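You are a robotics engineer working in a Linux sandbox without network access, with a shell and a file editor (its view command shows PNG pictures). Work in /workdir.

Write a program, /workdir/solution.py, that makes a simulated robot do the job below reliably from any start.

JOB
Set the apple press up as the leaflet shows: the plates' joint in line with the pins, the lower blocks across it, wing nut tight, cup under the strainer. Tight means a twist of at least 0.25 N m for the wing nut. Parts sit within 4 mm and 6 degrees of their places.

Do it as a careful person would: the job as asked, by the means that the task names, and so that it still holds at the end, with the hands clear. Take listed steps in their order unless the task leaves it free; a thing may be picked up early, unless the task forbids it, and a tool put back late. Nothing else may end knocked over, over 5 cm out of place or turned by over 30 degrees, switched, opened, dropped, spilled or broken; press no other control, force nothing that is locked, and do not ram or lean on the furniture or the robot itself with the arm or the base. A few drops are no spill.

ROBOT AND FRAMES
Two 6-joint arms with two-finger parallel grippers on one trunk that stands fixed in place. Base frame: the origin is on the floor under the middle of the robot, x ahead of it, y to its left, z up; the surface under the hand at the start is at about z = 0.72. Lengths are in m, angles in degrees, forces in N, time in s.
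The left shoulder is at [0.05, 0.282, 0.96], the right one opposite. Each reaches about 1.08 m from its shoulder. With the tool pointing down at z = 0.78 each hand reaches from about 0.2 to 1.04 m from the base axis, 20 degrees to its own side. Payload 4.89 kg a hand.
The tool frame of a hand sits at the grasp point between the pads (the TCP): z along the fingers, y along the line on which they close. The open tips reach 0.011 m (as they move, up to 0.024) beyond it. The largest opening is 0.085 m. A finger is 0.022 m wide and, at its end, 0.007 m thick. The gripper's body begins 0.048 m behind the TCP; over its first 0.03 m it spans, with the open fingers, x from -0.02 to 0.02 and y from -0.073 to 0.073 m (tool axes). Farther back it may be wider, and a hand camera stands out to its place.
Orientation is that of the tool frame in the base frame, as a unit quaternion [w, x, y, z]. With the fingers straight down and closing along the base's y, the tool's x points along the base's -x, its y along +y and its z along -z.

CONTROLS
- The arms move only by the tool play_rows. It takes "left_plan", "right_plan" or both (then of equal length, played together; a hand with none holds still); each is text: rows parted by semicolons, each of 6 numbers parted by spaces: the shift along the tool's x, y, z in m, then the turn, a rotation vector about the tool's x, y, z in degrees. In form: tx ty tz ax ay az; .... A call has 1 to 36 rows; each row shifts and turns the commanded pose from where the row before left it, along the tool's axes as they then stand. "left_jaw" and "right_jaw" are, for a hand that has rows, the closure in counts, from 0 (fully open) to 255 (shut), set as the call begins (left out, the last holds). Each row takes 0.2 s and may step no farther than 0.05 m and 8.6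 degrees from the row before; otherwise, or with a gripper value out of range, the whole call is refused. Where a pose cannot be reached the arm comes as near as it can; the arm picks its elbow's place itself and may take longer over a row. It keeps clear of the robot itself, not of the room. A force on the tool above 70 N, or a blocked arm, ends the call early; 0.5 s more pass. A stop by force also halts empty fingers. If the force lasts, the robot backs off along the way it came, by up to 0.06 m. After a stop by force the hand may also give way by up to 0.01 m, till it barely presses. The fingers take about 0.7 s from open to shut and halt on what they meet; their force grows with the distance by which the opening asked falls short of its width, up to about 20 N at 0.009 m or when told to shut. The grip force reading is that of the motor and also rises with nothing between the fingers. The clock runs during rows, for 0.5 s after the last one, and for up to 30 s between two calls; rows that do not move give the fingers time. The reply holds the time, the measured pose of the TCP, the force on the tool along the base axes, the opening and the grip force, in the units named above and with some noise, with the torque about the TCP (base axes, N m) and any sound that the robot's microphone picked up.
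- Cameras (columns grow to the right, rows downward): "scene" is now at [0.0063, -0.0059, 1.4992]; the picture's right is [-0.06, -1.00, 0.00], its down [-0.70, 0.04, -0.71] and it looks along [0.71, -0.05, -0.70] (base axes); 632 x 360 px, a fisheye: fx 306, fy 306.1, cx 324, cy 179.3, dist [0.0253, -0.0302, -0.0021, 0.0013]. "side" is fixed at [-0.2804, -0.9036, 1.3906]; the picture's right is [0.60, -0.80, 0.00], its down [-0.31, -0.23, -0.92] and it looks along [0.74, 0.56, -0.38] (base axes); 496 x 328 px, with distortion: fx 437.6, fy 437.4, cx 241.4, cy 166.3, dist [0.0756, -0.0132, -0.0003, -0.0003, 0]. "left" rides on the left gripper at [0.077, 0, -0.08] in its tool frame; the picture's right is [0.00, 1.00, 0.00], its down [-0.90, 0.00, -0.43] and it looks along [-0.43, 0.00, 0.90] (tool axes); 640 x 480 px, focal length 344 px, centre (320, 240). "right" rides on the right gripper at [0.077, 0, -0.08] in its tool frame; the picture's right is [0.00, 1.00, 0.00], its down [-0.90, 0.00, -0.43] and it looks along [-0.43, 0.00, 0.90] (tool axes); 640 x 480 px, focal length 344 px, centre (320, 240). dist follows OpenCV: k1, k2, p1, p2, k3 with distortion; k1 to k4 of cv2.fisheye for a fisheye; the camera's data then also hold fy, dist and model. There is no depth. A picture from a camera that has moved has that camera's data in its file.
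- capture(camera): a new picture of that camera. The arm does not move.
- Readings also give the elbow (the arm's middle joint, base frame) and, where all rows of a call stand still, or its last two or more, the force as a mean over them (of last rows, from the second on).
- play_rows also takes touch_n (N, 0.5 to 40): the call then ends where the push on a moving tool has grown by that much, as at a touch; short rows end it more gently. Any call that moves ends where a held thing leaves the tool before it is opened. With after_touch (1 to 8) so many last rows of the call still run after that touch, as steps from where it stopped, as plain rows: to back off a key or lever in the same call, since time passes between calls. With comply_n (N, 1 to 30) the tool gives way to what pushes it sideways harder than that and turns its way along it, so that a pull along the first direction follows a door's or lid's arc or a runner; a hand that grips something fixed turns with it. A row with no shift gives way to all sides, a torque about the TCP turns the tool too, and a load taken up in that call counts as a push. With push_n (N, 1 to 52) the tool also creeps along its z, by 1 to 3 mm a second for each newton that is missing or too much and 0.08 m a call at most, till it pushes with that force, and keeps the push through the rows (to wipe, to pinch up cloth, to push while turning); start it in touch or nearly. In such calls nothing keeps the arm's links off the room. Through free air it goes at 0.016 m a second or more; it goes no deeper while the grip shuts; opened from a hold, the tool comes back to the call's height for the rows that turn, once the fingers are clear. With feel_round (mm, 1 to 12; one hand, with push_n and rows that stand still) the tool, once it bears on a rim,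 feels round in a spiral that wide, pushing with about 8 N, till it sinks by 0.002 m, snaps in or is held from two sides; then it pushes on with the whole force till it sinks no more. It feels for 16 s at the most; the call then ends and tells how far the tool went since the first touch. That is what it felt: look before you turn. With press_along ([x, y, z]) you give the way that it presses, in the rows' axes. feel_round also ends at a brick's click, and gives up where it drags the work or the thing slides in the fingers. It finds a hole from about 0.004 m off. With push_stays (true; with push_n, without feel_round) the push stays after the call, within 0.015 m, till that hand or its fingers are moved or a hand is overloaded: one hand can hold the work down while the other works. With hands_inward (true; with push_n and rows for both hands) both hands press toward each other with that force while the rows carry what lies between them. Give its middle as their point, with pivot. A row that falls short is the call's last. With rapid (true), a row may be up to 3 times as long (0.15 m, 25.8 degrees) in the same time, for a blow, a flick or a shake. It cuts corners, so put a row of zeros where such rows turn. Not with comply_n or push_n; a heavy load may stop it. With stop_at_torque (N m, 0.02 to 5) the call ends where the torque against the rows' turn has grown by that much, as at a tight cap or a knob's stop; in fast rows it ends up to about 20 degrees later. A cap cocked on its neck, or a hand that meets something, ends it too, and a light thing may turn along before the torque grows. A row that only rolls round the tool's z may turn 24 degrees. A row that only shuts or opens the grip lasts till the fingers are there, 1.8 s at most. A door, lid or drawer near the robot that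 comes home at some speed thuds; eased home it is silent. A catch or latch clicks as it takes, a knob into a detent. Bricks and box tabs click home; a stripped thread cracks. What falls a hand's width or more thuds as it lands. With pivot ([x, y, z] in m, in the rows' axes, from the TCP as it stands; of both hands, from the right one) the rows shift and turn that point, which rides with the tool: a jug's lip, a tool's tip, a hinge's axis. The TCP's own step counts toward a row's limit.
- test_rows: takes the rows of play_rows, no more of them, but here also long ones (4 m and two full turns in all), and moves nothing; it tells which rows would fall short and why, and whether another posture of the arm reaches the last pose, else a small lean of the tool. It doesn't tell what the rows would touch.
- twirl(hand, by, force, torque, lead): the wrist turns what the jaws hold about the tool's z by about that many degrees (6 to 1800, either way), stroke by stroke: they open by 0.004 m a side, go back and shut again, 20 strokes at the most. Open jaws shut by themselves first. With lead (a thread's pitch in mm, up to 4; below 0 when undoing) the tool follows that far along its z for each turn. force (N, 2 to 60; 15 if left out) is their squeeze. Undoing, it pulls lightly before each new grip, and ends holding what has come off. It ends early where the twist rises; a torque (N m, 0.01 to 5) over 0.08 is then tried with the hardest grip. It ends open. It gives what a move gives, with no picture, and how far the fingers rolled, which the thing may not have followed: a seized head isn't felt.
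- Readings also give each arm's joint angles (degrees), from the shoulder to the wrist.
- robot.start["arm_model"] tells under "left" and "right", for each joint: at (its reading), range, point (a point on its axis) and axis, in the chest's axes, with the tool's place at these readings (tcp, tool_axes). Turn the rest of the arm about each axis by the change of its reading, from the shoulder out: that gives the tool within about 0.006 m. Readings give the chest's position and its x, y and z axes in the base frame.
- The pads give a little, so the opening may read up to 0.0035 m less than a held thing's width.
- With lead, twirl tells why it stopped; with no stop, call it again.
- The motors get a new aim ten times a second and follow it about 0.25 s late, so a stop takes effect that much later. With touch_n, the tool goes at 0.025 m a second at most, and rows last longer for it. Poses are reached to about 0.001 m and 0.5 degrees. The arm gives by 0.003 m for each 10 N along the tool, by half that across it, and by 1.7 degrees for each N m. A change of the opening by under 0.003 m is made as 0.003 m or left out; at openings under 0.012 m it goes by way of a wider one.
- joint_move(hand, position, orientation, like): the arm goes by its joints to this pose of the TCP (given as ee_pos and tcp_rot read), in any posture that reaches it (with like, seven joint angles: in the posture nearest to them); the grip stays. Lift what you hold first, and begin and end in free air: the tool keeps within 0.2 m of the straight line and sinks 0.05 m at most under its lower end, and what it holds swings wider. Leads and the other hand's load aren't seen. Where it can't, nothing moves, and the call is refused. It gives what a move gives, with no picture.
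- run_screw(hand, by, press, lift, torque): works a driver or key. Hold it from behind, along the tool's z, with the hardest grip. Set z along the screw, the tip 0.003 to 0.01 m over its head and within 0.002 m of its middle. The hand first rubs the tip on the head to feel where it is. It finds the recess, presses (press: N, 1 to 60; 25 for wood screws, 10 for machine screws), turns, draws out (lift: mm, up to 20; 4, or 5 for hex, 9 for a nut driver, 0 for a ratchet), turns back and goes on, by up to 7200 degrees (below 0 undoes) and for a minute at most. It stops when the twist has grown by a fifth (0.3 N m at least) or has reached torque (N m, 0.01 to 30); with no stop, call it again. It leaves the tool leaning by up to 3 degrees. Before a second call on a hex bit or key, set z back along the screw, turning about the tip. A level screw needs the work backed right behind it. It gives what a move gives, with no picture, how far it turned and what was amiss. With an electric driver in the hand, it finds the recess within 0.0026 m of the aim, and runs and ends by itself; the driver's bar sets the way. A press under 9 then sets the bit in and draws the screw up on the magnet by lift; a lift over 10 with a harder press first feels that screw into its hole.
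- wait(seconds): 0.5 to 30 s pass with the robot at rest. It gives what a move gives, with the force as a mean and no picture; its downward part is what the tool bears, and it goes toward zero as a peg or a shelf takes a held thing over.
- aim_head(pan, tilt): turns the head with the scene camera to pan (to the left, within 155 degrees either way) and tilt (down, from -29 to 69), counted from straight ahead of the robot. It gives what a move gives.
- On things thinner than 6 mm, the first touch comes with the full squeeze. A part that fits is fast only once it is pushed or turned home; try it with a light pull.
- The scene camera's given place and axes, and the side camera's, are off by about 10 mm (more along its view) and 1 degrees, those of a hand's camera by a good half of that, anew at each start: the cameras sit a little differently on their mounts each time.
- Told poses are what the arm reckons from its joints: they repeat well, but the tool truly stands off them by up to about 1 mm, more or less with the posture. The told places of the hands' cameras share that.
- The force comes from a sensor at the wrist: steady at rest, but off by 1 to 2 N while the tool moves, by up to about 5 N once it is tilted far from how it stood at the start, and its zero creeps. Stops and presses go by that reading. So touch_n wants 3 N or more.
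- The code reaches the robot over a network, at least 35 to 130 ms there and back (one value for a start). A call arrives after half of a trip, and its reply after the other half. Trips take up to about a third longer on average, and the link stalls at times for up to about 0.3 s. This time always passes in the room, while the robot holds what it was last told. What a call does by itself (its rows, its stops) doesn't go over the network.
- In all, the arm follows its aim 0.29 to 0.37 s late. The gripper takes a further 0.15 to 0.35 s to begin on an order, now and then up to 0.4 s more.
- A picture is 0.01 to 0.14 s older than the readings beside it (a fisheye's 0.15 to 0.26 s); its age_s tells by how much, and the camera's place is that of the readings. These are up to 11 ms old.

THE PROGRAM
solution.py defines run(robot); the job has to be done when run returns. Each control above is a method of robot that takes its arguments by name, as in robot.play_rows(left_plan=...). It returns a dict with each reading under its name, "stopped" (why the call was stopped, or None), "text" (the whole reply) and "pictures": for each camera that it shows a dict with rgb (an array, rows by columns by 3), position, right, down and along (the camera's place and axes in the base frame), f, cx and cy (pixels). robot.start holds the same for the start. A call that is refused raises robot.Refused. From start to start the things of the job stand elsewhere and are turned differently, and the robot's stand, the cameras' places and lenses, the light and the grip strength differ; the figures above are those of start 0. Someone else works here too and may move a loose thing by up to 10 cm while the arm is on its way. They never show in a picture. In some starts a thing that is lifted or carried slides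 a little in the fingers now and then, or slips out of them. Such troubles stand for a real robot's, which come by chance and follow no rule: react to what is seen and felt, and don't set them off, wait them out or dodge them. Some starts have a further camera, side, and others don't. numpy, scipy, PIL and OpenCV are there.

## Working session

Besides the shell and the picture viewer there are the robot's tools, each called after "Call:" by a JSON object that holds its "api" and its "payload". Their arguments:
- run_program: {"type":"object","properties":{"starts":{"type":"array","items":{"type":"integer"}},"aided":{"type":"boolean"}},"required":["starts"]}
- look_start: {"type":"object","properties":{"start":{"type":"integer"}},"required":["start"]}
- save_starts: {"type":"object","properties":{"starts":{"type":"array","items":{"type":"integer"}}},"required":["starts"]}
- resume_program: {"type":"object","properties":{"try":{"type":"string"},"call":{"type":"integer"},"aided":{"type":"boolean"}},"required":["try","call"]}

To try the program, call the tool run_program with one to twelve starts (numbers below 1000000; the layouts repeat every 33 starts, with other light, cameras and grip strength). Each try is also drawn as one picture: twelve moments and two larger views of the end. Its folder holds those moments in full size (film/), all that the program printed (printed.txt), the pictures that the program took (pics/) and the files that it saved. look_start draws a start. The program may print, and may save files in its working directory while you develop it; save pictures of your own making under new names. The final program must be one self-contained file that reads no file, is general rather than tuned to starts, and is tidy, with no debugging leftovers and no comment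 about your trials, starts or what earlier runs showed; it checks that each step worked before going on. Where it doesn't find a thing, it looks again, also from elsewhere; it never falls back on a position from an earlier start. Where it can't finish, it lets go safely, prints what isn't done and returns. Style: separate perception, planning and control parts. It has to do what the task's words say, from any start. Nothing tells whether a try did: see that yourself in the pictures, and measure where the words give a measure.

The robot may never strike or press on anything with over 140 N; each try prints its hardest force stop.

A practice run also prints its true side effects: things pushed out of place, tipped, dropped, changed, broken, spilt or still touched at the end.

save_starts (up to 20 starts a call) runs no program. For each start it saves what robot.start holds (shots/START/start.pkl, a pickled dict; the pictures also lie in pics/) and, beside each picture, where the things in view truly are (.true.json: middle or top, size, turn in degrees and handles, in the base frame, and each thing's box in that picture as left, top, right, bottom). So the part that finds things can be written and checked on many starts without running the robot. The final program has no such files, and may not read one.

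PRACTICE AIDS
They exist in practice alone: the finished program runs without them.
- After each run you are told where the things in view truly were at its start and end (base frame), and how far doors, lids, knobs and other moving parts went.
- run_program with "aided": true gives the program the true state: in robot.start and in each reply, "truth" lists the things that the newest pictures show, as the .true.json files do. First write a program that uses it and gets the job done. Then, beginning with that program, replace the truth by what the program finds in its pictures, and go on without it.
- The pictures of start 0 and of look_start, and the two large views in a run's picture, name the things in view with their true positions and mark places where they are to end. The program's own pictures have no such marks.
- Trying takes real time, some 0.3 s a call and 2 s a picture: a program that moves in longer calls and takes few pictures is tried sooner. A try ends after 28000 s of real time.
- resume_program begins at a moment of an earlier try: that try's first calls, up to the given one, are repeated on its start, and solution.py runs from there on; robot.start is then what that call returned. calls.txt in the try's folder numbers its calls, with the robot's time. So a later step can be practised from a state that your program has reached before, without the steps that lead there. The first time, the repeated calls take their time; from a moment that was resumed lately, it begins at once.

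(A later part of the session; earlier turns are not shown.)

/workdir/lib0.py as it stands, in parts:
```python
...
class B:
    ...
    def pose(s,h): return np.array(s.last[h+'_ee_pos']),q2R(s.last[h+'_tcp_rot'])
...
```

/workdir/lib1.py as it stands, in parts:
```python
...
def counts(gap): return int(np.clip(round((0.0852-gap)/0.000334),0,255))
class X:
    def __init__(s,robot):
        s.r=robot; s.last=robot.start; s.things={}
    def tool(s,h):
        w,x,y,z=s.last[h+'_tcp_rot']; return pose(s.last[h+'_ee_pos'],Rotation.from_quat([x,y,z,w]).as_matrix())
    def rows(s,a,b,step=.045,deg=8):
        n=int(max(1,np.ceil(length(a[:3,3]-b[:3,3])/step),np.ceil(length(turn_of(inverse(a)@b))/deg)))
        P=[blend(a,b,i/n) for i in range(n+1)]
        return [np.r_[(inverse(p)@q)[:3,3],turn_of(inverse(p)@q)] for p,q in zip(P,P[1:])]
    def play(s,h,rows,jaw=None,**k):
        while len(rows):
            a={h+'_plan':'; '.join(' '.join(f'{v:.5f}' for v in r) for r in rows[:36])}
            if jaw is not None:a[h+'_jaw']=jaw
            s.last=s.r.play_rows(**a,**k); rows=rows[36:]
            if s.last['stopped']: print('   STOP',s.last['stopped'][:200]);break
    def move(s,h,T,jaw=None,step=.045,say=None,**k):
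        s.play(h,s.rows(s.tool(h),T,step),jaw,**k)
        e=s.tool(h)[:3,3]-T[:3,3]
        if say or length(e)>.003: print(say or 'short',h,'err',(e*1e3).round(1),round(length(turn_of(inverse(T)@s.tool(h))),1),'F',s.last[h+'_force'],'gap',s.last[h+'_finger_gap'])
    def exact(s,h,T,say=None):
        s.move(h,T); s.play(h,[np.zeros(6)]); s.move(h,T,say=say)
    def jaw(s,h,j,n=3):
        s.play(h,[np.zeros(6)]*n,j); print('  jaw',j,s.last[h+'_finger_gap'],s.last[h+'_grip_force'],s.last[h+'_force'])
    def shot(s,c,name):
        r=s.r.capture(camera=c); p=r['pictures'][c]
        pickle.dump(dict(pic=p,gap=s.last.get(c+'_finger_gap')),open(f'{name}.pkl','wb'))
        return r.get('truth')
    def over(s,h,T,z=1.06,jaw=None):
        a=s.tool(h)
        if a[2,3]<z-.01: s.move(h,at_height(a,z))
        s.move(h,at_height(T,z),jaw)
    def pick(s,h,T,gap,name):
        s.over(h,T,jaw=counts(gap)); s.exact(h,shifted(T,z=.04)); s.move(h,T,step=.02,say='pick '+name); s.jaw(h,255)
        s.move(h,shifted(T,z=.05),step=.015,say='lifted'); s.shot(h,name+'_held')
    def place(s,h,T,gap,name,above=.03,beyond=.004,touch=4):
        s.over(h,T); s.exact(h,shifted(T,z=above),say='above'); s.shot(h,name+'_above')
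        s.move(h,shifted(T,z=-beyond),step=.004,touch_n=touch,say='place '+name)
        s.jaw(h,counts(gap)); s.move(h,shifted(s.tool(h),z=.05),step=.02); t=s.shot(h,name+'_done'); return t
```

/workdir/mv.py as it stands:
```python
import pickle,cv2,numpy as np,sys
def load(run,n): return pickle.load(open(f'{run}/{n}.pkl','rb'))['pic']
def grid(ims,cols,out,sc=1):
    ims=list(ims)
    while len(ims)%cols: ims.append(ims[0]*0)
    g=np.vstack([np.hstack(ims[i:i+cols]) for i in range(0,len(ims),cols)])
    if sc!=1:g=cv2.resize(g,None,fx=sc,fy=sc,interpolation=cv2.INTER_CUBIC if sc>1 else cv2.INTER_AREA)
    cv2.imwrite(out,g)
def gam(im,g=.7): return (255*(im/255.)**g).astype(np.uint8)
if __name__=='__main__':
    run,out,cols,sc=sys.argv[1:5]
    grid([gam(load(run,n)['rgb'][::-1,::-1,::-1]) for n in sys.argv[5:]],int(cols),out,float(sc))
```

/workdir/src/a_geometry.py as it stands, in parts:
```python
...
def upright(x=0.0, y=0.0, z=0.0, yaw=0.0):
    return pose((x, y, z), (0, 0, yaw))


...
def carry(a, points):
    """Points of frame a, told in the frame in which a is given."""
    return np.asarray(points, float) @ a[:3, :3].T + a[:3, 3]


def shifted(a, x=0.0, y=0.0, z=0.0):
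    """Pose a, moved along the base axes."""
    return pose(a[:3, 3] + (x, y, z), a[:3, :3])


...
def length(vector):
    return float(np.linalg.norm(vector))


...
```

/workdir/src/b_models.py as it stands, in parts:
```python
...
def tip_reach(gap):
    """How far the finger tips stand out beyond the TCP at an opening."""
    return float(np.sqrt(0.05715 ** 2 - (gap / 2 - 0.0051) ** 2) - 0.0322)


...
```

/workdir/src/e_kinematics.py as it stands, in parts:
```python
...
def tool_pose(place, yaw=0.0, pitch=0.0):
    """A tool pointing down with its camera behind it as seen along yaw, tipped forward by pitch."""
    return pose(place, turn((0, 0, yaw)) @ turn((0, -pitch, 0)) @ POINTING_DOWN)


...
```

```bash
cd /workdir; cat >> lib1.py <<'EOF'
def tip_grasp(tip,yaw,pitch,width):
    return tool_pose(tip,yaw,pitch)@pose((0,0,-tip_reach(width)))
EOF
cat > solution.py <<'EOF'
import sys; sys.path.insert(0,'/workdir')
from lib1 import *
def run(robot):
    x=X(robot); P=upright(.6867,.0454,.72,-90)
    # does a call start from the commanded or the measured pose?
    h='right'
    for i in range(3):
        x.play(h,[np.array([.04,0,0,0,0,0])]*3); a=x.last[h+'_ee_pos']; x.play(h,[np.array([-.04,0,0,0,0,0])]*3); b=x.last[h+'_ee_pos']; 
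        print(a,b)
    for i in range(3): x.play(h,[np.zeros(6)]); print(x.last[h+'_ee_pos'])
    x.last=robot.wait(seconds=.5); print(x.last[h+'_ee_pos'])
    rel=tip_grasp((-.022,0,.009),0,20,.022)
    for k,(c,yaw,D) in enumerate((((.676,-.429),-12,upright(-.033,0,.159,90)),((.452,-.094),102,upright(.033,0,.159,90)),((.661,-.521),64,upright(0,.033,.181,180)),((.733,-.314),118,upright(0,-.033,.181,180)))):
        x.pick(h,upright(*c,.72,yaw)@rel,.045,f'block{k}')
        x.place(h,P@D@rel,.029,f'block{k}',above=.025)
    x.over(h,tool_pose((.45,-.4,1.1),0))
    h='left'; rel=tip_grasp((0,0,.0075),-30,0,.038)
    x.pick(h,upright(.484,.302,.72)@rel,.06,'disc')
    x.place(h,upright(*P[:2,3],.72+.203)@rel,.05,'disc',above=.055,touch=6)
    x.over(h,tool_pose((.35,.5,1.1),0))
    h='right'; rel=tip_grasp((0,0,.0015),30,0,.034)
    x.pick(h,upright(.686,-.189,.72)@rel,.055,'washer')
    x.place(h,upright(*P[:2,3],.72+.221)@rel,.046,'washer',above=.037,touch=6)
    rel=tip_grasp((0,0,.006),0,0,.032)
    x.pick(h,upright(.486,.013,.72,-32)@rel,.055,'nut')
    T=upright(*P[:2,3],.72+.248,30)@rel
    x.over(h,T); x.exact(h,shifted(T,z=.01),say='above'); x.shot(h,'nut_above')
    x.move(h,shifted(T,z=-.012),step=.002,touch_n=5,say='nut on'); x.shot(h,'nut_on')
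    print(x.last['right_joint angles'])
EOF
```

```text
(no output)
```

Call:
{"api": "resume_program", "payload": {"try": "010_start1", "call": 78, "aided": true}}

```text
start 1: the program ran to its end; ended at 313 s after 142 calls; force stops 0; side effects: ap nut is still touched; picture: runs/011_start1/film.png
truly, at the start (base frame, m): basket pin middle [0.546, 0.425, 0.757], turned -111.0 degrees; basket pin middle [0.59, 0.408, 0.757], turned -111.0 degrees; half plate middle [0.655, 0.228, 0.736], turned 6.0 degrees; half plate middle [0.733, 0.363, 0.736], turned 4.0 degrees; oak block middle [0.676, -0.429, 0.731], turned -12.0 degrees; oak block middle [0.452, -0.094, 0.731], turned 102.0 degrees; oak block middle [0.661, -0.521, 0.731], turned 64.0 degrees; oak block middle [0.733, -0.314, 0.731], turned 118.0 degrees; iron pressure disc middle [0.484, 0.302, 0.729], turned -109.0 degrees; brass washer middle [0.686, -0.189, 0.724], turned 84.0 degrees; little strainer middle [0.64, -0.297, 0.73], turned 166.0 degrees; green enamel cup middle [0.52, -0.344, 0.744], turned -136.0 degrees; wing nut middle [0.486, 0.013, 0.735], turned -32.0 degrees; leaflet middle [0.942, -0.366, 0.853], turned -86.0 degrees; pin holder middle [0.568, 0.416, 0.737], turned -21.0 degrees
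truly, at the end (base frame, m): basket pin middle [0.687, -0.041, 0.858], turned -159.0 degrees; basket pin middle [0.687, 0.131, 0.858], turned -179.0 degrees; half plate middle [0.654, 0.045, 0.881], turned 90.0 degrees; half plate middle [0.72, 0.046, 0.881], turned -90.0 degrees; oak block middle [0.687, 0.078, 0.89], turned 1.0 degrees; oak block middle [0.687, 0.012, 0.89], turned 0.0 degrees; oak block middle [0.72, 0.046, 0.912], turned 90.0 degrees; oak block middle [0.654, 0.045, 0.912], turned 90.0 degrees; iron pressure disc middle [0.687, 0.045, 0.932], turned -108.0 degrees; brass washer middle [0.687, 0.046, 0.945], turned 87.0 degrees; little strainer middle [0.64, -0.297, 0.73], turned 166.0 degrees; green enamel cup middle [0.52, -0.344, 0.744], turned -136.0 degrees; wing nut middle [0.687, 0.045, 0.977], turned 30.0 degrees; pin holder middle [0.568, 0.416, 0.737], turned -22.0 degrees
 1.2 0.4] 0.1 F [0.7, -1.0, -0.5] gap 0.0221
   STOP stopped in row 8 (right hand): the force on the tool changed by as much as was asked; the commanded pose now lies on the row's line, as far along as the tool got
place block2 right err [0.4 0.  4.1] 0.3 F [0.4, -0.9, -0.2] gap 0.0221
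  jaw 168 0.0288 0.1 [0.7, -0.7, -0.3]
pick block3 right err [ 0.2 -0.   0. ] 0.2 F [1.3, -0.8, 0.3] gap 0.0451
  jaw 255 0.0221 22.9 [1.2, -0.4, 0.4]
lifted right err [-0.7 -0.3  0.5] 0.1 F [1.0, -0.2, -0.4] gap 0.0221
above right err [-0.3  0.2  0.6] 0.3 F [1.0, -1.0, -0.7] gap 0.0221
   STOP stopped in row 8 (right hand): the force on the tool changed by as much as was asked; the commanded pose now lies on the row's line, as far along as the tool got
place block3 right err [0.7 0.2 7. ] 0.4 F [0.7, -0.7, -0.7] gap 0.0221
  jaw 168 0.0288 0.1 [0.5, -0.8, -0.4]
pick disc left err [-0.9  0.5 -0.1] 0.5 F [0.1, -0.3, 0.4] gap 0.06
  jaw 255 0.0372 22.9 [-1.2, -0.1, 1.2]
lifted left err [ 0.  -0.3 -0.1] 0.2 F [0.1, 0.0, -3.4] gap 0.0372
above left err [ 0.2 -0.8 -0.9] 0.3 F [-0.3, -0.1, -3.1] gap 0.0372
   STOP stopped in row 15 (left hand): the force on the tool changed by as much as was asked; the commanded pose now lies on the row's line, as far along as the tool got
place disc left err [-0.2 -0.2  3.7] 0.2 F [0.1, -0.2, -2.0] gap 0.0372
  jaw 105 0.0499 0.1 [-0.2, -0.4, 0.6]
short left err [-0.4 -0.9 -4.9] 0.5 F [0.0, -0.3, 0.2] gap 0.0499
pick washer right err [-0.8  0.3  5.2] 1.0 F [-3.1, 0.5, 13.1] gap 0.0571
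  jaw 255 0.0331 22.9 [-0.3, 0.0, 4.3]
lifted right err [ 0.   0.1 -1. ] 0.2 F [0.5, 0.1, -0.8] gap 0.0331
above right err [-0.3  0.1 -0.2] 0.4 F [0.3, -0.2, -0.9] gap 0.0331
   STOP stopped in row 11 (right hand): the force on the tool changed by as much as was asked; the commanded pose now lies on the row's line, as far along as the tool got
place washer right err [-0.1 -0.1  4.9] 0.3 F [0.2, -0.1, 0.7] gap 0.0331
  jaw 117 0.0463 0.1 [0.6, 0.3, -0.1]
pick nut right err [-0.5 -0.7  0.2] 0.6 F [0.6, 0.0, 0.1] gap 0.0552
  jaw 255 0.0319 23.3 [-0.2, 0.0, -0.5]
lifted right err [ 0.2 -0.4  0.3] 0.3 F [0.7, 0.4, -1.8] gap 0.0319
above right err [0.  0.1 0.1] 0.4 F [0.6, 0.2, -1.6] gap 0.0319
   STOP stopped in row 12 (right hand): the force on the tool changed by as much as was asked; the commanded pose now lies on the row's line, as far along as the tool got
nut on right err [ 0.5 -0.5  6.2] 0.4 F [0.5, -0.2, 0.1] gap 0.0319
[26.8, 41.2, 0.0, 55.4, 96.5, 90.3, -3.4]
```

```bash
cd /workdir; head -40 runs/011_start1/printed.txt | cut -c1-150; tail -5 runs/011_start1/calls.txt | cut -c1-250; python mv.py runs/011_start1 tmp/a.png 3 0.8 block0_held block0_above block3_done disc_above washer_held washer_above nut_held nut_above nut_on; ls tmp/a.png
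```

```text
[0.2299, -0.4997, 1.099] [0.3501, -0.499, 1.0994]
[0.2298, -0.4995, 1.0992] [0.3495, -0.499, 1.0987]
[0.2301, -0.4994, 1.099] [0.3503, -0.4993, 1.0987]
[0.35, -0.4994, 1.0989]
[0.35, -0.4994, 1.0989]
[0.35, -0.4994, 1.0989]
[0.35, -0.4994, 1.0989]
pick block0 right err [-0.8  0.1 -0.8] 0.1 F [-1.0, 0.2, -0.3] gap 0.0451
  jaw 255 0.0221 23.0 [-0.7, 0.3, -0.5]
lifted right err [0.5 0.2 0.1] 0.1 F [-0.9, -0.2, -1.5] gap 0.0221
above right err [-0.3  0.  -0.1] 0.3 F [-0.6, -0.3, -1.3] gap 0.0221
   STOP stopped in row 8 (right hand): the force on the tool changed by as much as was asked; the commanded pose now lies on the row's line, as far al
place block0 right err [ 0.  -0.2  3.3] 0.4 F [-0.5, 0.1, -0.7] gap 0.0221
  jaw 168 0.0288 0.1 [-0.3, 0.2, -1.0]
pick block1 right err [-0.3 -0.   0.3] 0.3 F [0.9, -0.3, -0.4] gap 0.0451
  jaw 255 0.0221 22.7 [0.9, -0.2, 0.0]
lifted right err [ 0.3 -0.1  0.2] 0.2 F [1.0, -0.5, -0.5] gap 0.0221
above right err [-0.4  0.5 -1.1] 0.1 F [-1.5, -0.4, -1.1] gap 0.0221
   STOP stopped in row 7 (right hand): the force on the tool changed by as much as was asked; the commanded pose now lies on the row's line, as far al
place block1 right err [ 0.6 -0.5  4.4] 0.4 F [-0.9, -0.2, -0.2] gap 0.0221
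  jaw 168 0.0288 0.0 [-1.1, -0.2, -0.7]
pick block2 right err [-0.4  0.  -1.3] 0.2 F [0.1, -0.4, -0.6] gap 0.0451
  jaw 255 0.0221 22.3 [0.4, -0.6, -0.6]
lifted right err [ 0.3 -0.3 -0.1] 0.4 F [-0.1, -0.6, -0.7] gap 0.0221
above right err [0.3 1.2 0.4] 0.1 F [0.7, -1.0, -0.5] gap 0.0221
   STOP stopped in row 8 (right hand): the force on the tool changed by as much as was asked; the commanded pose now lies on the row's line, as far al
place block2 right err [0.4 0.  4.1] 0.3 F [0.4, -0.9, -0.2] gap 0.0221
  jaw 168 0.0288 0.1 [0.7, -0.7, -0.3]
pick block3 right err [ 0.2 -0.   0. ] 0.2 F [1.3, -0.8, 0.3] gap 0.0451
  jaw 255 0.0221 22.9 [1.2, -0.4, 0.4]
lifted right err [-0.7 -0.3  0.5] 0.1 F [1.0, -0.2, -0.4] gap 0.0221
above right err [-0.3  0.2  0.6] 0.3 F [1.0, -1.0, -0.7] gap 0.0221
   STOP stopped in row 8 (right hand): the force on the tool changed by as much as was asked; the commanded pose now lies on the row's line, as far al
place block3 right err [0.7 0.2 7. ] 0.4 F [0.7, -0.7, -0.7] gap 0.0221
  jaw 168 0.0288 0.1 [0.5, -0.8, -0.4]
pick disc left err [-0.9  0.5 -0.1] 0.5 F [0.1, -0.3, 0.4] gap 0.06
  jaw 255 0.0372 22.9 [-1.2, -0.1, 1.2]
lifted left err [ 0.  -0.3 -0.1] 0.2 F [0.1, 0.0, -3.4] gap 0.0372
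above left err [ 0.2 -0.8 -0.9] 0.3 F [-0.3, -0.1, -3.1] gap 0.0372
   STOP stopped in row 15 (left hand): the force on the tool changed by as much as was asked; the commanded pose now lies on the row's line, as far al
216 309.0 s play_rows
217 309.9 s play_rows
218 310.0 s capture
219 313.0 s play_rows
220 313.1 s capture
tmp/a.png
```

View /workdir/tmp/a.png

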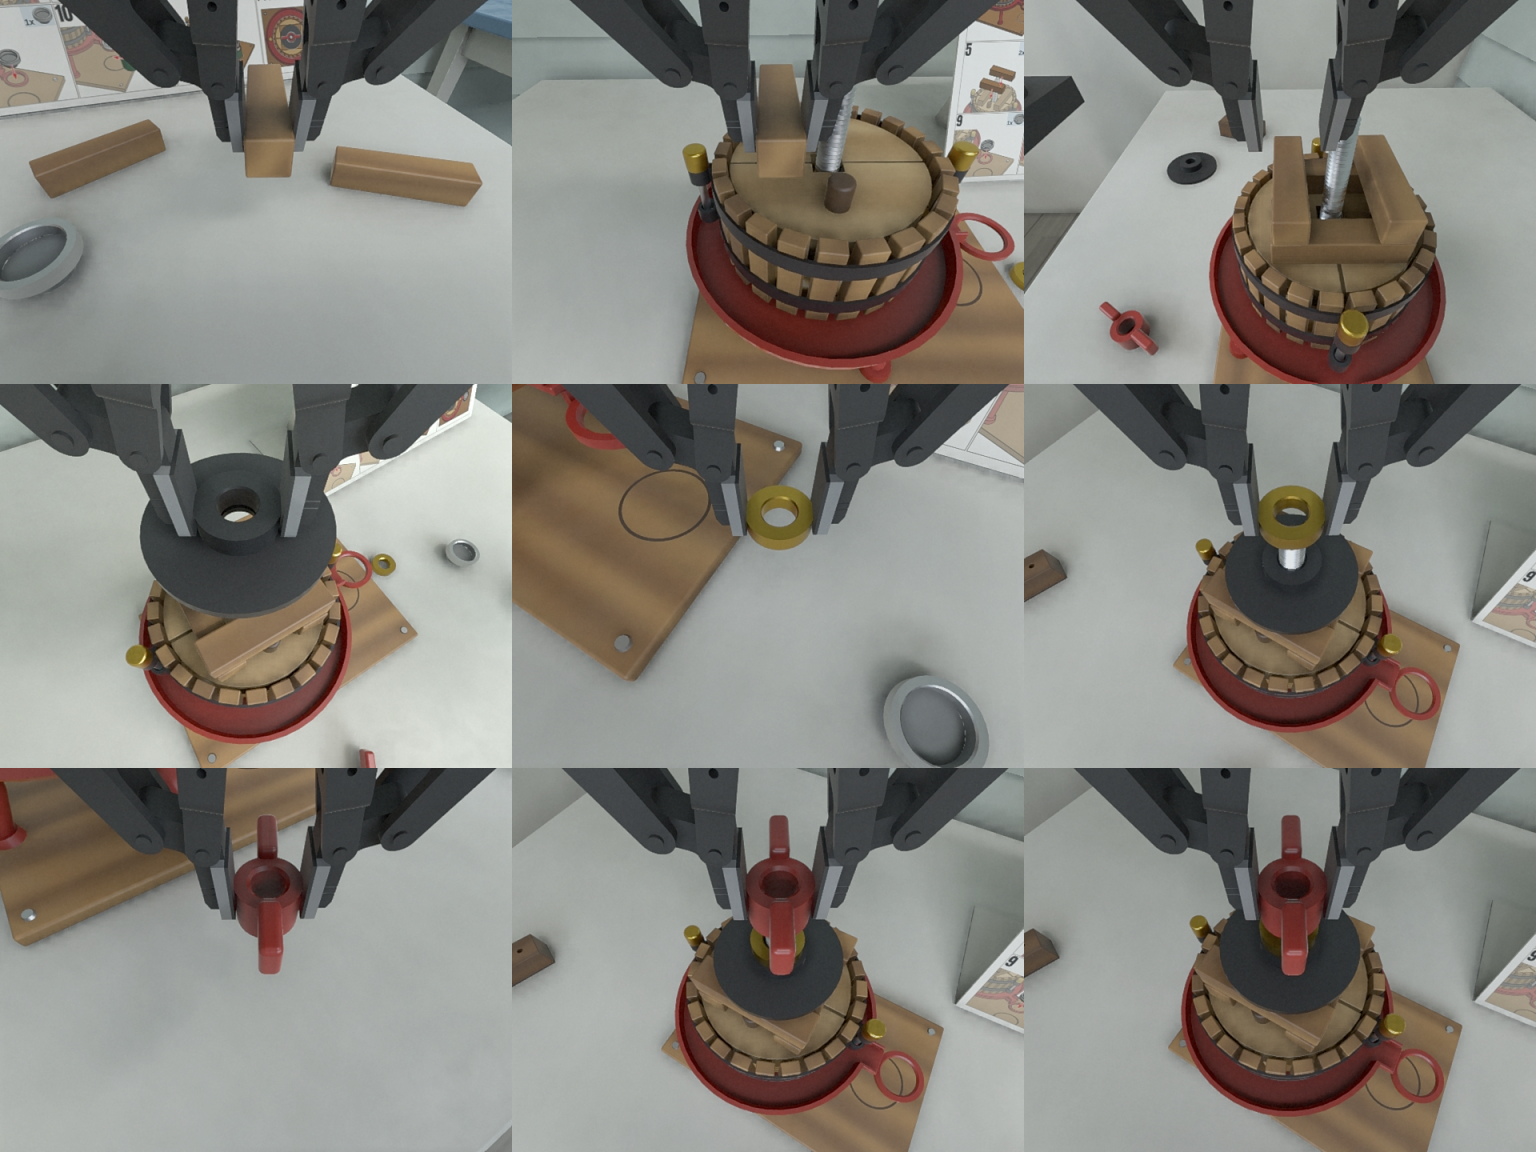

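```bash
cd /workdir; cat > solution.py <<'EOF'
import sys; sys.path.insert(0,'/workdir')
from lib1 import *
def nut(t): return [(a['centre'],a['yaw'],a['tilt']) for a in (t or []) if a['name']=='wing nut']
def run(robot):
    x=X(robot); h='right'; x.last=robot.wait(seconds=.5)
    def say(s): print(s,x.last[h+'_ee_pos'],'F',x.last[h+'_force'],'T',x.last[h+'_wrist_torque'],'j6',x.last[h+'_joint angles'][6],'gap',x.last[h+'_finger_gap'])
    say('start')
    for i in range(2):
        x.play(h,[np.array([0,0,0,0,0,20.])]*4,push_n=4); say('turn'); print(x.last['text'][:0])
    x.jaw(h,80); print(nut(x.shot(h,'a')))
    x.move(h,shifted(x.tool(h),z=.03)); x.play(h,[np.array([0,0,0,0,0,-20.])]*9); x.move(h,shifted(x.tool(h),z=-.03),step=.01); x.jaw(h,255); say('regrip')
    r=robot.twirl(hand=h,by=360,lead=3,torque=.35); x.last=r; print(r['text'][:700]); say('twirl'); print(nut(x.shot(h,'b')))
EOF
```

```text
(no output)
```

Call:
{"api": "resume_program", "payload": {"try": "011_start1", "call": 220, "aided": true}}

```text
start 1: the program ran to its end; ended at 330 s after 11 calls; force stops 1, the hardest at 70 N; side effects: none; picture: runs/012_start1/film.png
truly, at the start (base frame, m): basket pin middle [0.546, 0.425, 0.757], turned -111.0 degrees; basket pin middle [0.59, 0.408, 0.757], turned -111.0 degrees; half plate middle [0.655, 0.228, 0.736], turned 6.0 degrees; half plate middle [0.733, 0.363, 0.736], turned 4.0 degrees; oak block middle [0.676, -0.429, 0.731], turned -12.0 degrees; oak block middle [0.452, -0.094, 0.731], turned 102.0 degrees; oak block middle [0.661, -0.521, 0.731], turned 64.0 degrees; oak block middle [0.733, -0.314, 0.731], turned 118.0 degrees; iron pressure disc middle [0.484, 0.302, 0.729], turned -109.0 degrees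; brass washer middle [0.686, -0.189, 0.724], turned 84.0 degrees; little strainer middle [0.64, -0.297, 0.73], turned 166.0 degrees; green enamel cup middle [0.52, -0.344, 0.744], turned -136.0 degrees; wing nut middle [0.486, 0.013, 0.735], turned -32.0 degrees; leaflet middle [0.942, -0.366, 0.853], turned -86.0 degrees; pin holder middle [0.568, 0.416, 0.737], turned -21.0 degrees
truly, at the end (base frame, m): basket pin middle [0.687, -0.041, 0.858], turned -159.0 degrees; basket pin middle [0.687, 0.131, 0.858], turned -179.0 degrees; half plate middle [0.655, 0.046, 0.881], turned 90.0 degrees; half plate middle [0.72, 0.046, 0.881], turned -90.0 degrees; oak block middle [0.468, -0.055, 0.731], turned 138.0 degrees; oak block middle [0.436, -0.099, 0.731], turned 102.0 degrees; oak block middle [0.661, -0.521, 0.731], turned 64.0 degrees; oak block middle [0.733, -0.314, 0.731], turned 118.0 degrees; iron pressure disc middle [0.687, 0.045, 0.906], turned -106.0 degrees; brass washer middle [0.686, -0.189, 0.724], turned 84.0 degrees; little strainer middle [0.64, -0.297, 0.73], turned 166.0 degrees; green enamel cup middle [0.52, -0.344, 0.744], turned -136.0 degrees; wing nut middle [0.486, 0.014, 0.735], turned -32.0 degrees; pin holder middle [0.568, 0.416, 0.737], turned -22.0 degrees; leaflet middle [0.942, -0.366, 0.853], turned -86.0 degrees
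start [0.6879, -0.0481, 0.9621] F [0.1, 0.2, 0.5] T [-0.04, 0.04, 0.01] j6 -7.0 gap 0.0
turn [0.6879, -0.0488, 0.9559] F [0.6, -0.1, 0.2] T [0.0, 0.1, 0.0] j6 73.0 gap 0.0

turn [0.6876, -0.0486, 0.949] F [0.5, 0.3, 0.0] T [-0.05, 0.11, 0.01] j6 153.2 gap 0.0

  jaw 80 0.0581 0.2 [0.9, 0.2, -0.1]
[([0.486, 0.014, 0.735], -32.0, 0)]
  jaw 255 0.0 17.5 [0.5, 0.2, -0.4]
regrip [0.6874, -0.0485, 0.949] F [0.5, 0.2, -0.4] T [-0.05, 0.08, -0.02] j6 -27.0 gap 0.0
time_s: 329.6
left_ee_pos: [0.3497, 0.4981, 1.053]
left_tcp_rot: [0.001, 0.001, 1.0, -0.002]
left_force: [0.1, 0.2, 0.1]
left_mean force: [0.06, 0.18, 0.19]
left_wrist_torque: [-0.03, -0.01, -0.03]
left_finger_gap: 0.0499
left_grip_force: 0.1
left_joint angles: [-41.9, -31.6, 0.0, 125.5, 93.8, 89.8, -41.9]
left_elbow: [-0.101, 0.2661, 1.3218]
right_ee_pos: [0.6874, -0.0485, 0.949]
right_tcp_rot: [-0.01, -0.401, 0.916, -0.004]
right_force: [0.5, 0.1, -0.4]
right_mean force: [0.55, 0.11, -0.26]
right_wrist_torque: [-0.02, 0.08, -0.01]
right_finger_gap: 0.0
right_grip_force: 16.9
right_joint angles: [20.2, 35.4, 0.0, 71.5, 105.9, 90.5, -27.0]
right_elbow: [0.2891, -0.3281, 1.306]
chest position
twirl [0.6874, -0.0485, 0.949] F [0.5, 0.1, -0.4] T [-0.02, 0.08, -0.01] j6 -27.0 gap 0.0
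[([0.486, 0.014, 0.735], -32.0, 0)]
```

```bash
cd /workdir; ls runs/012_start1; paste <(sed -n '70,125p' runs/011_start1/calls.txt) <(sed -n '70,125p' runs/012_start1/calls.txt) | cut -c1-200; head -3 runs/012_start1/calls.txt
```

```text
a.pkl
b.pkl
calls.txt
film
film.png
pics
printed.txt
solution.py
70 100.2 s play_rows	70 100.2 s play_rows
71 101.1 s play_rows	71 101.1 s play_rows
72 101.2 s capture	72 101.2 s capture
73 104.0 s play_rows	73 104.0 s play_rows
74 105.7 s play_rows	74 105.7 s play_rows
75 107.0 s play_rows	75 107.0 s play_rows
76 107.1 s capture	76 107.1 s capture
77 108.4 s play_rows	77 108.4 s play_rows
78 111.9 s play_rows	78 111.9 s play_rows
79 113.2 s play_rows	79 113.2 s play_rows
80 114.5 s play_rows	80 114.5 s play_rows
81 116.0 s play_rows	81 116.0 s play_rows
82 117.3 s play_rows	82 117.3 s play_rows
83 118.5 s play_rows	83 118.5 s play_rows
84 120.0 s play_rows	84 120.0 s play_rows
85 120.8 s play_rows	85 120.8 s play_rows
86 121.7 s play_rows	86 121.7 s play_rows
87 122.8 s play_rows	87 122.8 s play_rows
88 123.9 s wait	88 123.9 s wait
89 126.2 s play_rows	89 126.2 s play_rows
90 128.1 s play_rows	90 128.1 s play_rows
91 129.0 s play_rows	91 129.0 s play_rows
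92 129.8 s play_rows	92 129.8 s play_rows
93 131.1 s play_rows	93 131.1 s play_rows
94 133.0 s play_rows	94 133.0 s play_rows
95 134.5 s play_rows	95 134.5 s play_rows
96 134.6 s capture	96 134.6 s capture
97 136.5 s play_rows	97 136.5 s play_rows
98 139.6 s play_rows	98 139.1 s play_rows
99 140.9 s play_rows	99 140.4 s play_rows
100 141.8 s play_rows	100 141.3 s play_rows
101 142.7 s play_rows	101 142.2 s play_rows
102 142.8 s capture	102 142.3 s capture
103 145.3 s play_rows	103 144.8 s play_rows
104 147.0 s play_rows	104 146.6 s play_rows
105 148.3 s play_rows	105 147.9 s play_rows
106 148.4 s capture	106 148.1 s capture
107 149.7 s play_rows	107 149.4 s play_rows
108 153.0 s play_rows	108 152.7 s play_rows
109 154.9 s play_rows	109 154.6 s play_rows
110 155.8 s play_rows	110 155.5 s play_rows
111 156.7 s play_rows	111 156.3 s play_rows
112 157.8 s play_rows	112 157.4 s play_rows
113 159.6 s play_rows	113 159.3 s play_rows
114 161.1 s play_rows	114 160.8 s play_rows
115 161.2 s capture	115 160.9 s capture
116 163.1 s play_rows	116 162.8 s play_rows
117 166.4 s play_rows	117 166.1 s play_rows
118 167.7 s play_rows	118 167.4 s play_rows
119 168.6 s play_rows	119 168.2 s play_rows
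120 169.5 s play_rows	120 169.1 s play_rows
121 169.6 s capture	121 169.2 s capture
122 171.8 s play_rows	122 171.3 s play_rows
123 173.5 s play_rows	123 173.2 s play_rows
124 174.8 s play_rows	124 174.5 s play_rows
125 174.9 s capture	125 174.6 s capture
1 2.6 s play_rows
2 4.1 s play_rows
3 5.8 s play_rows
```

View /workdir/runs/012_start1/film.png

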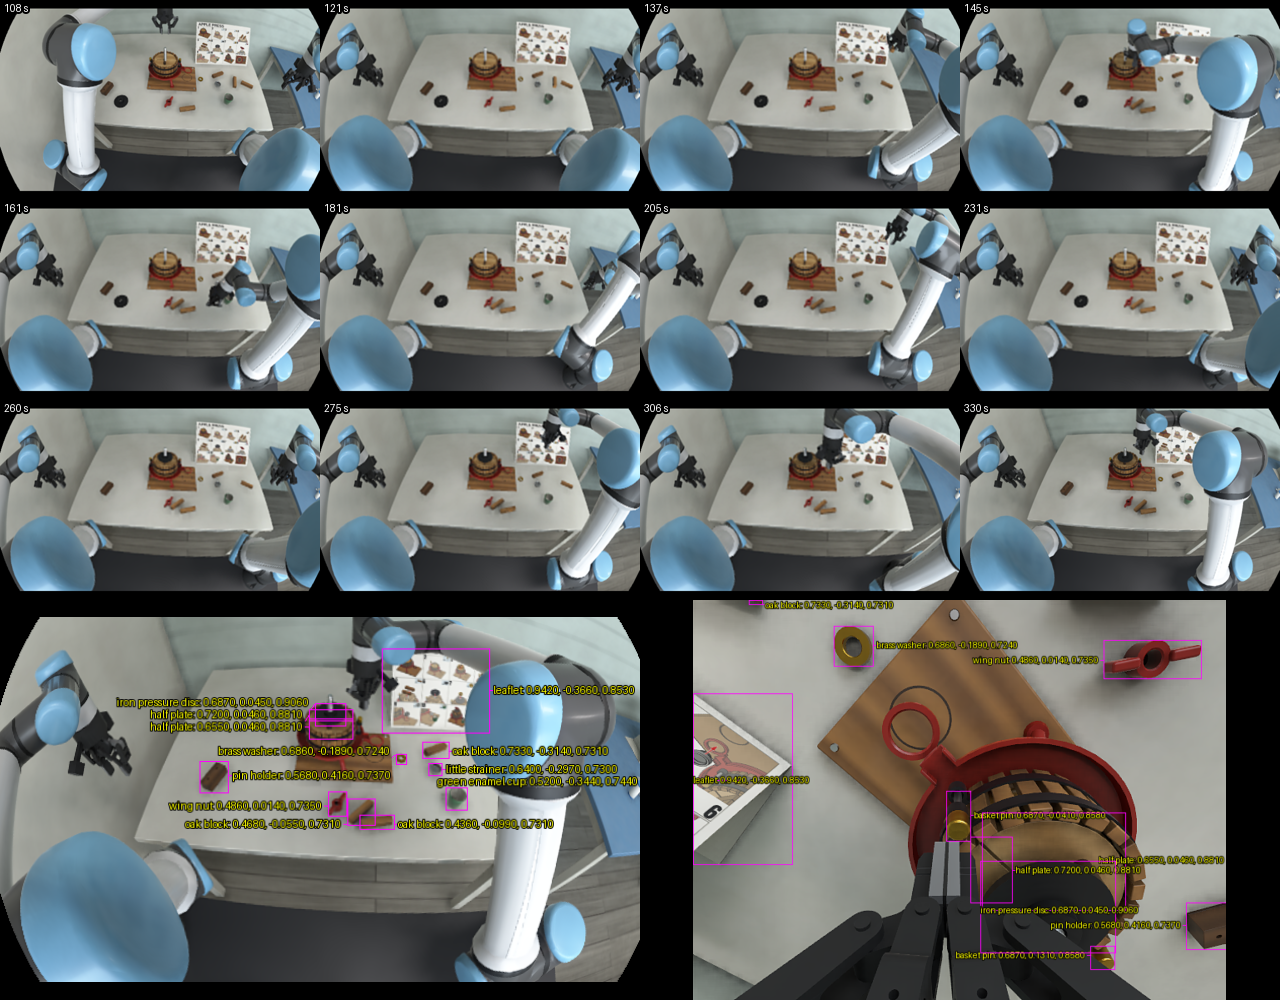

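```bash
cd /workdir; python - <<'EOF'
s=open('lib1.py').read()
s=s.replace("s.r=robot; s.last=robot.start; s.things={}","s.r=robot; s.last=robot.start; s.aim={h:s.tool(h) for h in ('left','right')}")
s=s.replace("""            s.last=s.r.play_rows(**a,**k); rows=rows[36:]
            if s.last['stopped']: print('   STOP',s.last['stopped'][:200]);break""","""            s.last=s.r.play_rows(**a,**k)
            for r in rows[:36]: s.aim[h]=s.aim[h]@pose(r[:3],r[3:])
            rows=rows[36:]
            if s.last['stopped'] or 'push_n' in k or length(s.aim[h][:3,3]-s.tool(h)[:3,3])>.004: s.aim[h]=s.tool(h)
            if s.last['stopped']:
                if 'as much as was asked' not in s.last['stopped']: print('   STOP',s.last['stopped'][:200])
                break""")
s=s.replace("s.play(h,s.rows(s.tool(h),T,step),jaw,**k)","s.play(h,s.rows(s.aim[h],T,step),jaw,**k)")
s=s.replace("s.move(h,T); s.play(h,[np.zeros(6)]); s.move(h,T,say=say)","s.move(h,T); s.play(h,[np.zeros(6)]); s.aim[h]=s.tool(h); s.move(h,T,say=say)")
s=s.replace("a=s.tool(h)\n        if a[2,3]<z","a=s.aim[h]\n        if a[2,3]<z")
s=s.replace("s.move(h,shifted(s.tool(h),z=.05),step=.02)","s.move(h,shifted(s.aim[h],z=.05),step=.02)")
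s=s.replace("    def shot(s,c,name):\n","    def shot(s,c,name):\n        if name.endswith(('_held','_above','_done')): return\n")
s=s.replace("z=1.06,jaw","z=1.04,jaw")
s=s.replace("; print('  jaw',j,s.last[h+'_finger_gap'],s.last[h+'_grip_force'],s.last[h+'_force'])","")
s=s.replace(",say='lifted'","")
open('lib1.py','w').write(s)
EOF
cat > solution.py <<'EOF'
import sys; sys.path.insert(0,'/workdir')
from lib1 import *
def run(robot):
    x=X(robot); P=upright(.6867,.0454,.72,-90)
    def at(px,py,pz,yaw,pitch=0): return tool_pose(carry(P,(px,py,pz)),yaw,pitch)
    x.move('right',tool_pose((.35,-.5,1.1),0))
    for k,(p,lug) in enumerate((((.5456,.4246),.086),((.5904,.4074),-.086))):
        x.pick('left',tool_pose((*p,.790-.007+.0249),-21),.035,f'pin{k}')
        x.place('left',at(lug,0,.171-.007+.0249,-90 if lug<0 else -60),.03,f'pin{k}',above=.06,beyond=0.002)
    for k,(c,yaw,side) in enumerate((((.655,.228),6,-1),((.733,.363),4,1))):
        O=upright(*c,.72,yaw)@upright(0,-.0325)
        rel=tool_pose((0,.038,.016+.0249),-90 if side<0 else 90)
        x.pick('left',O@rel,.04,f'plate{k}')
        D=P@upright(0,0,.145,0 if side>0 else 180)
        x.place('left',D@rel,.03,f'plate{k}',above=.035)
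    x.over('left',tool_pose((.35,.5,1.1),0))
    h='right'
    rel=tip_grasp((-.022,0,.009),0,20,.022)
    for k,(c,yaw,D) in enumerate((((.676,-.429),-12,upright(-.033,0,.159,90)),((.452,-.094),102,upright(.033,0,.159,90)),((.661,-.521),64,upright(0,.033,.181,180)),((.733,-.314),118,upright(0,-.033,.181,180)))):
        x.pick(h,upright(*c,.72,yaw)@rel,.045,f'block{k}')
        x.place(h,P@D@rel,.029,f'block{k}',above=.025)
    x.over(h,tool_pose((.45,-.4,1.1),0))
    h='left'; rel=tip_grasp((0,0,.0075),-30,0,.038)
    x.pick(h,upright(.484,.302,.72)@rel,.06,'disc')
    x.place(h,upright(*P[:2,3],.72+.203)@rel,.05,'disc',above=.055,touch=6)
    x.over(h,tool_pose((.35,.5,1.1),0))
    h='right'; rel=tip_grasp((0,0,.0015),0,0,.034)
    x.pick(h,upright(.686,-.189,.72,90)@rel,.055,'washer')
    x.place(h,upright(*P[:2,3],.72+.221,30)@rel,.046,'washer',above=.037,touch=6)
    rel=tip_grasp((0,0,.006),0,0,.032)
    x.pick(h,upright(.486,.013,.72,-32)@rel,.055,'nut')
    T=upright(*P[:2,3],.72+.248,30)@rel
    x.over(h,T); x.exact(h,shifted(T,z=.01),say='above')
    x.move(h,shifted(T,z=-.012),step=.002,touch_n=5,say='nut on')
EOF
```

```text
(no output)
```

Call:
{"api": "run_program", "payload": {"starts": [1], "aided": true}}

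```text
start 1: the program ran to its end; ended at 297 s after 177 calls; force stops 0; side effects: ap nut is still touched; picture: runs/013_start1/film.png
truly, at the start (base frame, m): basket pin middle [0.546, 0.425, 0.757], turned -111.0 degrees; basket pin middle [0.59, 0.408, 0.757], turned -111.0 degrees; half plate middle [0.655, 0.228, 0.736], turned 6.0 degrees; half plate middle [0.733, 0.363, 0.736], turned 4.0 degrees; oak block middle [0.676, -0.429, 0.731], turned -12.0 degrees; oak block middle [0.452, -0.094, 0.731], turned 102.0 degrees; oak block middle [0.661, -0.521, 0.731], turned 64.0 degrees; oak block middle [0.733, -0.314, 0.731], turned 118.0 degrees; iron pressure disc middle [0.484, 0.302, 0.729], turned -109.0 degrees; brass washer middle [0.686, -0.189, 0.724], turned 84.0 degrees; little strainer middle [0.64, -0.297, 0.73], turned 166.0 degrees; green enamel cup middle [0.52, -0.344, 0.744], turned -136.0 degrees; wing nut middle [0.486, 0.013, 0.735], turned -32.0 degrees; leaflet middle [0.942, -0.366, 0.853], turned -86.0 degrees; pin holder middle [0.568, 0.416, 0.737], turned -21.0 degrees
truly, at the end (base frame, m): basket pin middle [0.687, -0.041, 0.858], turned -150.0 degrees; basket pin middle [0.687, 0.132, 0.858], turned 180.0 degrees; half plate middle [0.654, 0.046, 0.881], turned 90.0 degrees; half plate middle [0.72, 0.045, 0.881], turned -90.0 degrees; oak block middle [0.688, 0.079, 0.89], turned 0.0 degrees; oak block middle [0.452, -0.093, 0.731], turned 102.0 degrees; oak block middle [0.715, 0.039, 0.908], turned 91.0 degrees; oak block middle [0.659, 0.044, 0.909], turned 83.0 degrees; iron pressure disc middle [0.687, 0.045, 0.929], turned -108.0 degrees; brass washer middle [0.687, 0.045, 0.943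], turned 23.0 degrees; little strainer middle [0.64, -0.297, 0.73], turned 166.0 degrees; green enamel cup middle [0.52, -0.344, 0.744], turned -136.0 degrees; wing nut middle [0.687, 0.045, 0.977], turned 30.0 degrees; pin holder middle [0.568, 0.416, 0.737], turned -21.0 degrees
 0.0144
place pin0 left err [ 0.  -0.5  2.4] 0.3 F [0.4, -0.4, 0.8] gap 0.0144
pick pin1 left err [ 0.2 -0.2  0.8] 0.3 F [-0.1, 0.1, 0.2] gap 0.0353
above left err [ 0.8 -0.2  0.4] 0.2 F [0.0, -0.3, -0.2] gap 0.0144
place pin1 left err [ 0.1 -0.4  2.4] 0.2 F [0.1, -0.3, 0.1] gap 0.0144
pick plate0 left err [-0.3 -0.5  0.1] 0.1 F [0.2, -0.2, 0.3] gap 0.0401
above left err [-0.4  0.  -0.1] 0.1 F [0.0, 0.1, -0.1] gap 0.0149
place plate0 left err [-0.5  0.   3.8] 0.2 F [-0.5, -0.3, 0.8] gap 0.0149
pick plate1 left err [0.2 0.3 0.2] 0.3 F [-0.1, -0.1, 0.4] gap 0.0401
above left err [ 0.6 -0.6 -0.5] 0.4 F [0.0, 0.4, -0.4] gap 0.0149
place plate1 left err [ 0.2 -0.5  4. ] 0.4 F [0.1, 0.2, 1.2] gap 0.0149
pick block0 right err [-0.4  0.1 -0.4] 0.0 F [-1.5, 0.1, -1.1] gap 0.0451
above right err [ 0.2 -0.6 -0.1] 0.4 F [-1.0, -0.3, -0.9] gap 0.0221
place block0 right err [0.4 0.3 3.7] 0.4 F [-0.4, 0.2, -0.4] gap 0.0221
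pick block1 right err [ 0.4 -0.4  0.1] 0.3 F [0.8, -0.4, 0.2] gap 0.0451
   STOP stopped in row 1 (right hand): the held thing left the tool; the commanded pose is now the measured one
short right err [-193.4 -133.8    0.4] 100.0 F [0.8, -0.4, -0.4] gap 0.0
above right err [-0.2 -0.8  0.3] 0.1 F [-1.1, -0.1, -1.2] gap 0.0
place block1 right err [ 1.  -0.8  0.7] 0.1 F [-0.7, -0.3, -0.5] gap 0.0
pick block2 right err [ 0.5  0.7 -0.3] 0.1 F [0.2, -0.8, -0.9] gap 0.0449
above right err [-0.3 -0.7  0. ] 0.3 F [1.0, -0.4, 0.4] gap 0.0221
place block2 right err [-0.5  0.4  3.5] 0.3 F [0.7, -1.1, 1.5] gap 0.0221
pick block3 right err [0.7 0.3 0. ] 0.4 F [0.6, -0.8, 0.1] gap 0.0449
above right err [-0.6 -0.1 -0.5] 0.4 F [0.8, -0.3, -0.6] gap 0.0221
place block3 right err [-0.4  0.3  3.3] 0.4 F [0.5, -0.7, -0.6] gap 0.0221
short right err [1.5 0.3 3.5] 0.3 F [0.1, -0.1, -0.1] gap 0.0293
pick disc left err [-0.1 -0.3 -0. ] 0.3 F [0.0, -0.4, 0.2] gap 0.0595
above left err [-0.2  0.  -0.2] 0.2 F [-0.4, -0.3, -3.3] gap 0.0372
place disc left err [0.7 0.  3.8] 0.2 F [0.4, -0.2, -1.8] gap 0.0372
short left err [-2.7 -1.6  1.1] 0.4 F [0.0, -0.4, 0.1] gap 0.0499
pick washer right err [-0.5 -0.6  0.4] 0.2 F [0.4, 0.4, 0.3] gap 0.0552
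above right err [-0.6 -0.3 -0.6] 0.1 F [0.3, -0.2, -1.0] gap 0.0336
place washer right err [-0.5 -0.1  3.6] 0.1 F [0.2, -0.1, 0.7] gap 0.0336
pick nut right err [ 0.  -0.1  0.1] 0.2 F [0.0, 0.3, 0.0] gap 0.0547
above right err [0.4 0.3 0.1] 0.3 F [0.8, -0.2, -1.7] gap 0.0319
nut on right err [ 0.6 -0.7  5.7] 0.3 F [0.4, 0.2, 0.8] gap 0.0319
```

```bash
cd /workdir; python - <<'EOF'
s=open('lib1.py').read()
s=s.replace("print('   STOP',s.last['stopped'][:200])\n","print('   STOP',s.last['stopped'][:200])\n                if 'left the tool' in s.last['stopped']: raise Lost()\n")
s=s.replace("class X:","class Lost(Exception): pass\nclass X:")
s=s.replace("if say or length(e)>.003","if (say and not s.quiet) or length(e)>.007").replace("class X:\n","class X:\n    quiet=False\n")
open('lib1.py','w').write(s)
s=open('solution.py').read()
s=s.replace("x=X(robot);","x=X(robot); x.quiet=True;")
s=s.replace("""        x.pick(h,upright(*c,.72,yaw)@rel,.045,f'block{k}')
        x.place(h,P@D@rel,.029,f'block{k}',above=.025)""","""        while True:
          try:
            x.pick(h,upright(*c,.72,yaw)@rel,.045,f'block{k}')
            x.place(h,P@D@rel,.029,f'block{k}',above=.025); break
          except Lost:
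            x.last=robot.wait(seconds=1); t=min((t for t in x.shot(h,'lost') if t['name']=='oak block' and t['centre'][2]<.8),key=lambda t:length(np.array(t['centre'][:2])-c)); c,yaw=t['centre'][:2],t['yaw']; print(t)""")
open('solution.py','w').write(s)
EOF
```

```text
(no output)
```

Call:
{"api": "run_program", "payload": {"starts": [1], "aided": true}}

```text
start 1: the program ran to its end; ended at 293 s after 177 calls; force stops 0; side effects: ap nut is still touched; picture: runs/014_start1/film.png
truly, at the start (base frame, m): basket pin middle [0.546, 0.425, 0.757], turned -111.0 degrees; basket pin middle [0.59, 0.408, 0.757], turned -111.0 degrees; half plate middle [0.655, 0.228, 0.736], turned 6.0 degrees; half plate middle [0.733, 0.363, 0.736], turned 4.0 degrees; oak block middle [0.676, -0.429, 0.731], turned -12.0 degrees; oak block middle [0.452, -0.094, 0.731], turned 102.0 degrees; oak block middle [0.661, -0.521, 0.731], turned 64.0 degrees; oak block middle [0.733, -0.314, 0.731], turned 118.0 degrees; iron pressure disc middle [0.484, 0.302, 0.729], turned -109.0 degrees; brass washer middle [0.686, -0.189, 0.724], turned 84.0 degrees; little strainer middle [0.64, -0.297, 0.73], turned 166.0 degrees; green enamel cup middle [0.52, -0.344, 0.744], turned -136.0 degrees; wing nut middle [0.486, 0.013, 0.735], turned -32.0 degrees; leaflet middle [0.942, -0.366, 0.853], turned -86.0 degrees; pin holder middle [0.568, 0.416, 0.737], turned -21.0 degrees
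truly, at the end (base frame, m): basket pin middle [0.687, -0.04, 0.858], turned -150.0 degrees; basket pin middle [0.687, 0.132, 0.858], turned -174.0 degrees; half plate middle [0.655, 0.045, 0.881], turned 89.0 degrees; half plate middle [0.72, 0.045, 0.881], turned -90.0 degrees; oak block middle [0.687, 0.078, 0.89], turned 0.0 degrees; oak block middle [0.687, 0.013, 0.89], turned 0.0 degrees; oak block middle [0.72, 0.046, 0.912], turned 90.0 degrees; oak block middle [0.654, 0.046, 0.912], turned 90.0 degrees; iron pressure disc middle [0.687, 0.046, 0.932], turned -108.0 degrees; brass washer middle [0.687, 0.045, 0.945], turned 24.0 degrees; little strainer middle [0.64, -0.297, 0.73], turned 166.0 degrees; green enamel cup middle [0.52, -0.344, 0.744], turned -136.0 degrees; wing nut middle [0.687, 0.045, 0.977], turned 31.0 degrees; pin holder middle [0.568, 0.416, 0.737], turned -21.0 degrees
```

```bash
cd /workdir; cat > solution.py <<'EOF'
import sys; sys.path.insert(0,'/workdir')
from lib1 import *
def nut(t): return [(a['centre'],a['yaw'],a['tilt']) for a in (t or []) if a['name']=='wing nut']
def run(robot):
    x=X(robot); h='right'; x.last=robot.wait(seconds=.5)
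    def say(s): print(s,x.last[h+'_ee_pos'],'F',x.last[h+'_force'],'T',x.last[h+'_wrist_torque'],'j6',x.last[h+'_joint angles'][6],'gap',x.last[h+'_finger_gap'])
    say('start')
    for i in range(2):
        x.play(h,[np.array([0,0,0,0,0,20.])]*4,push_n=4); say('turn')
    x.jaw(h,80); print(nut(x.shot(h,'a')))
    x.move(h,shifted(x.tool(h),z=.03)); x.play(h,[np.array([0,0,0,0,0,-20.])]*9); x.move(h,shifted(x.aim[h],z=-.03),step=.01); x.jaw(h,255); say('regrip')
    r=robot.twirl(hand=h,by=360,lead=3,torque=.35); x.last=r; print({k:v for k,v in r.items() if not k.startswith(('left','right','text','truth','chest','pict'))}); print(r['text'][-500:]); say('twirl'); print(nut(x.shot(h,'b')))
EOF
```

```text
(no output)
```

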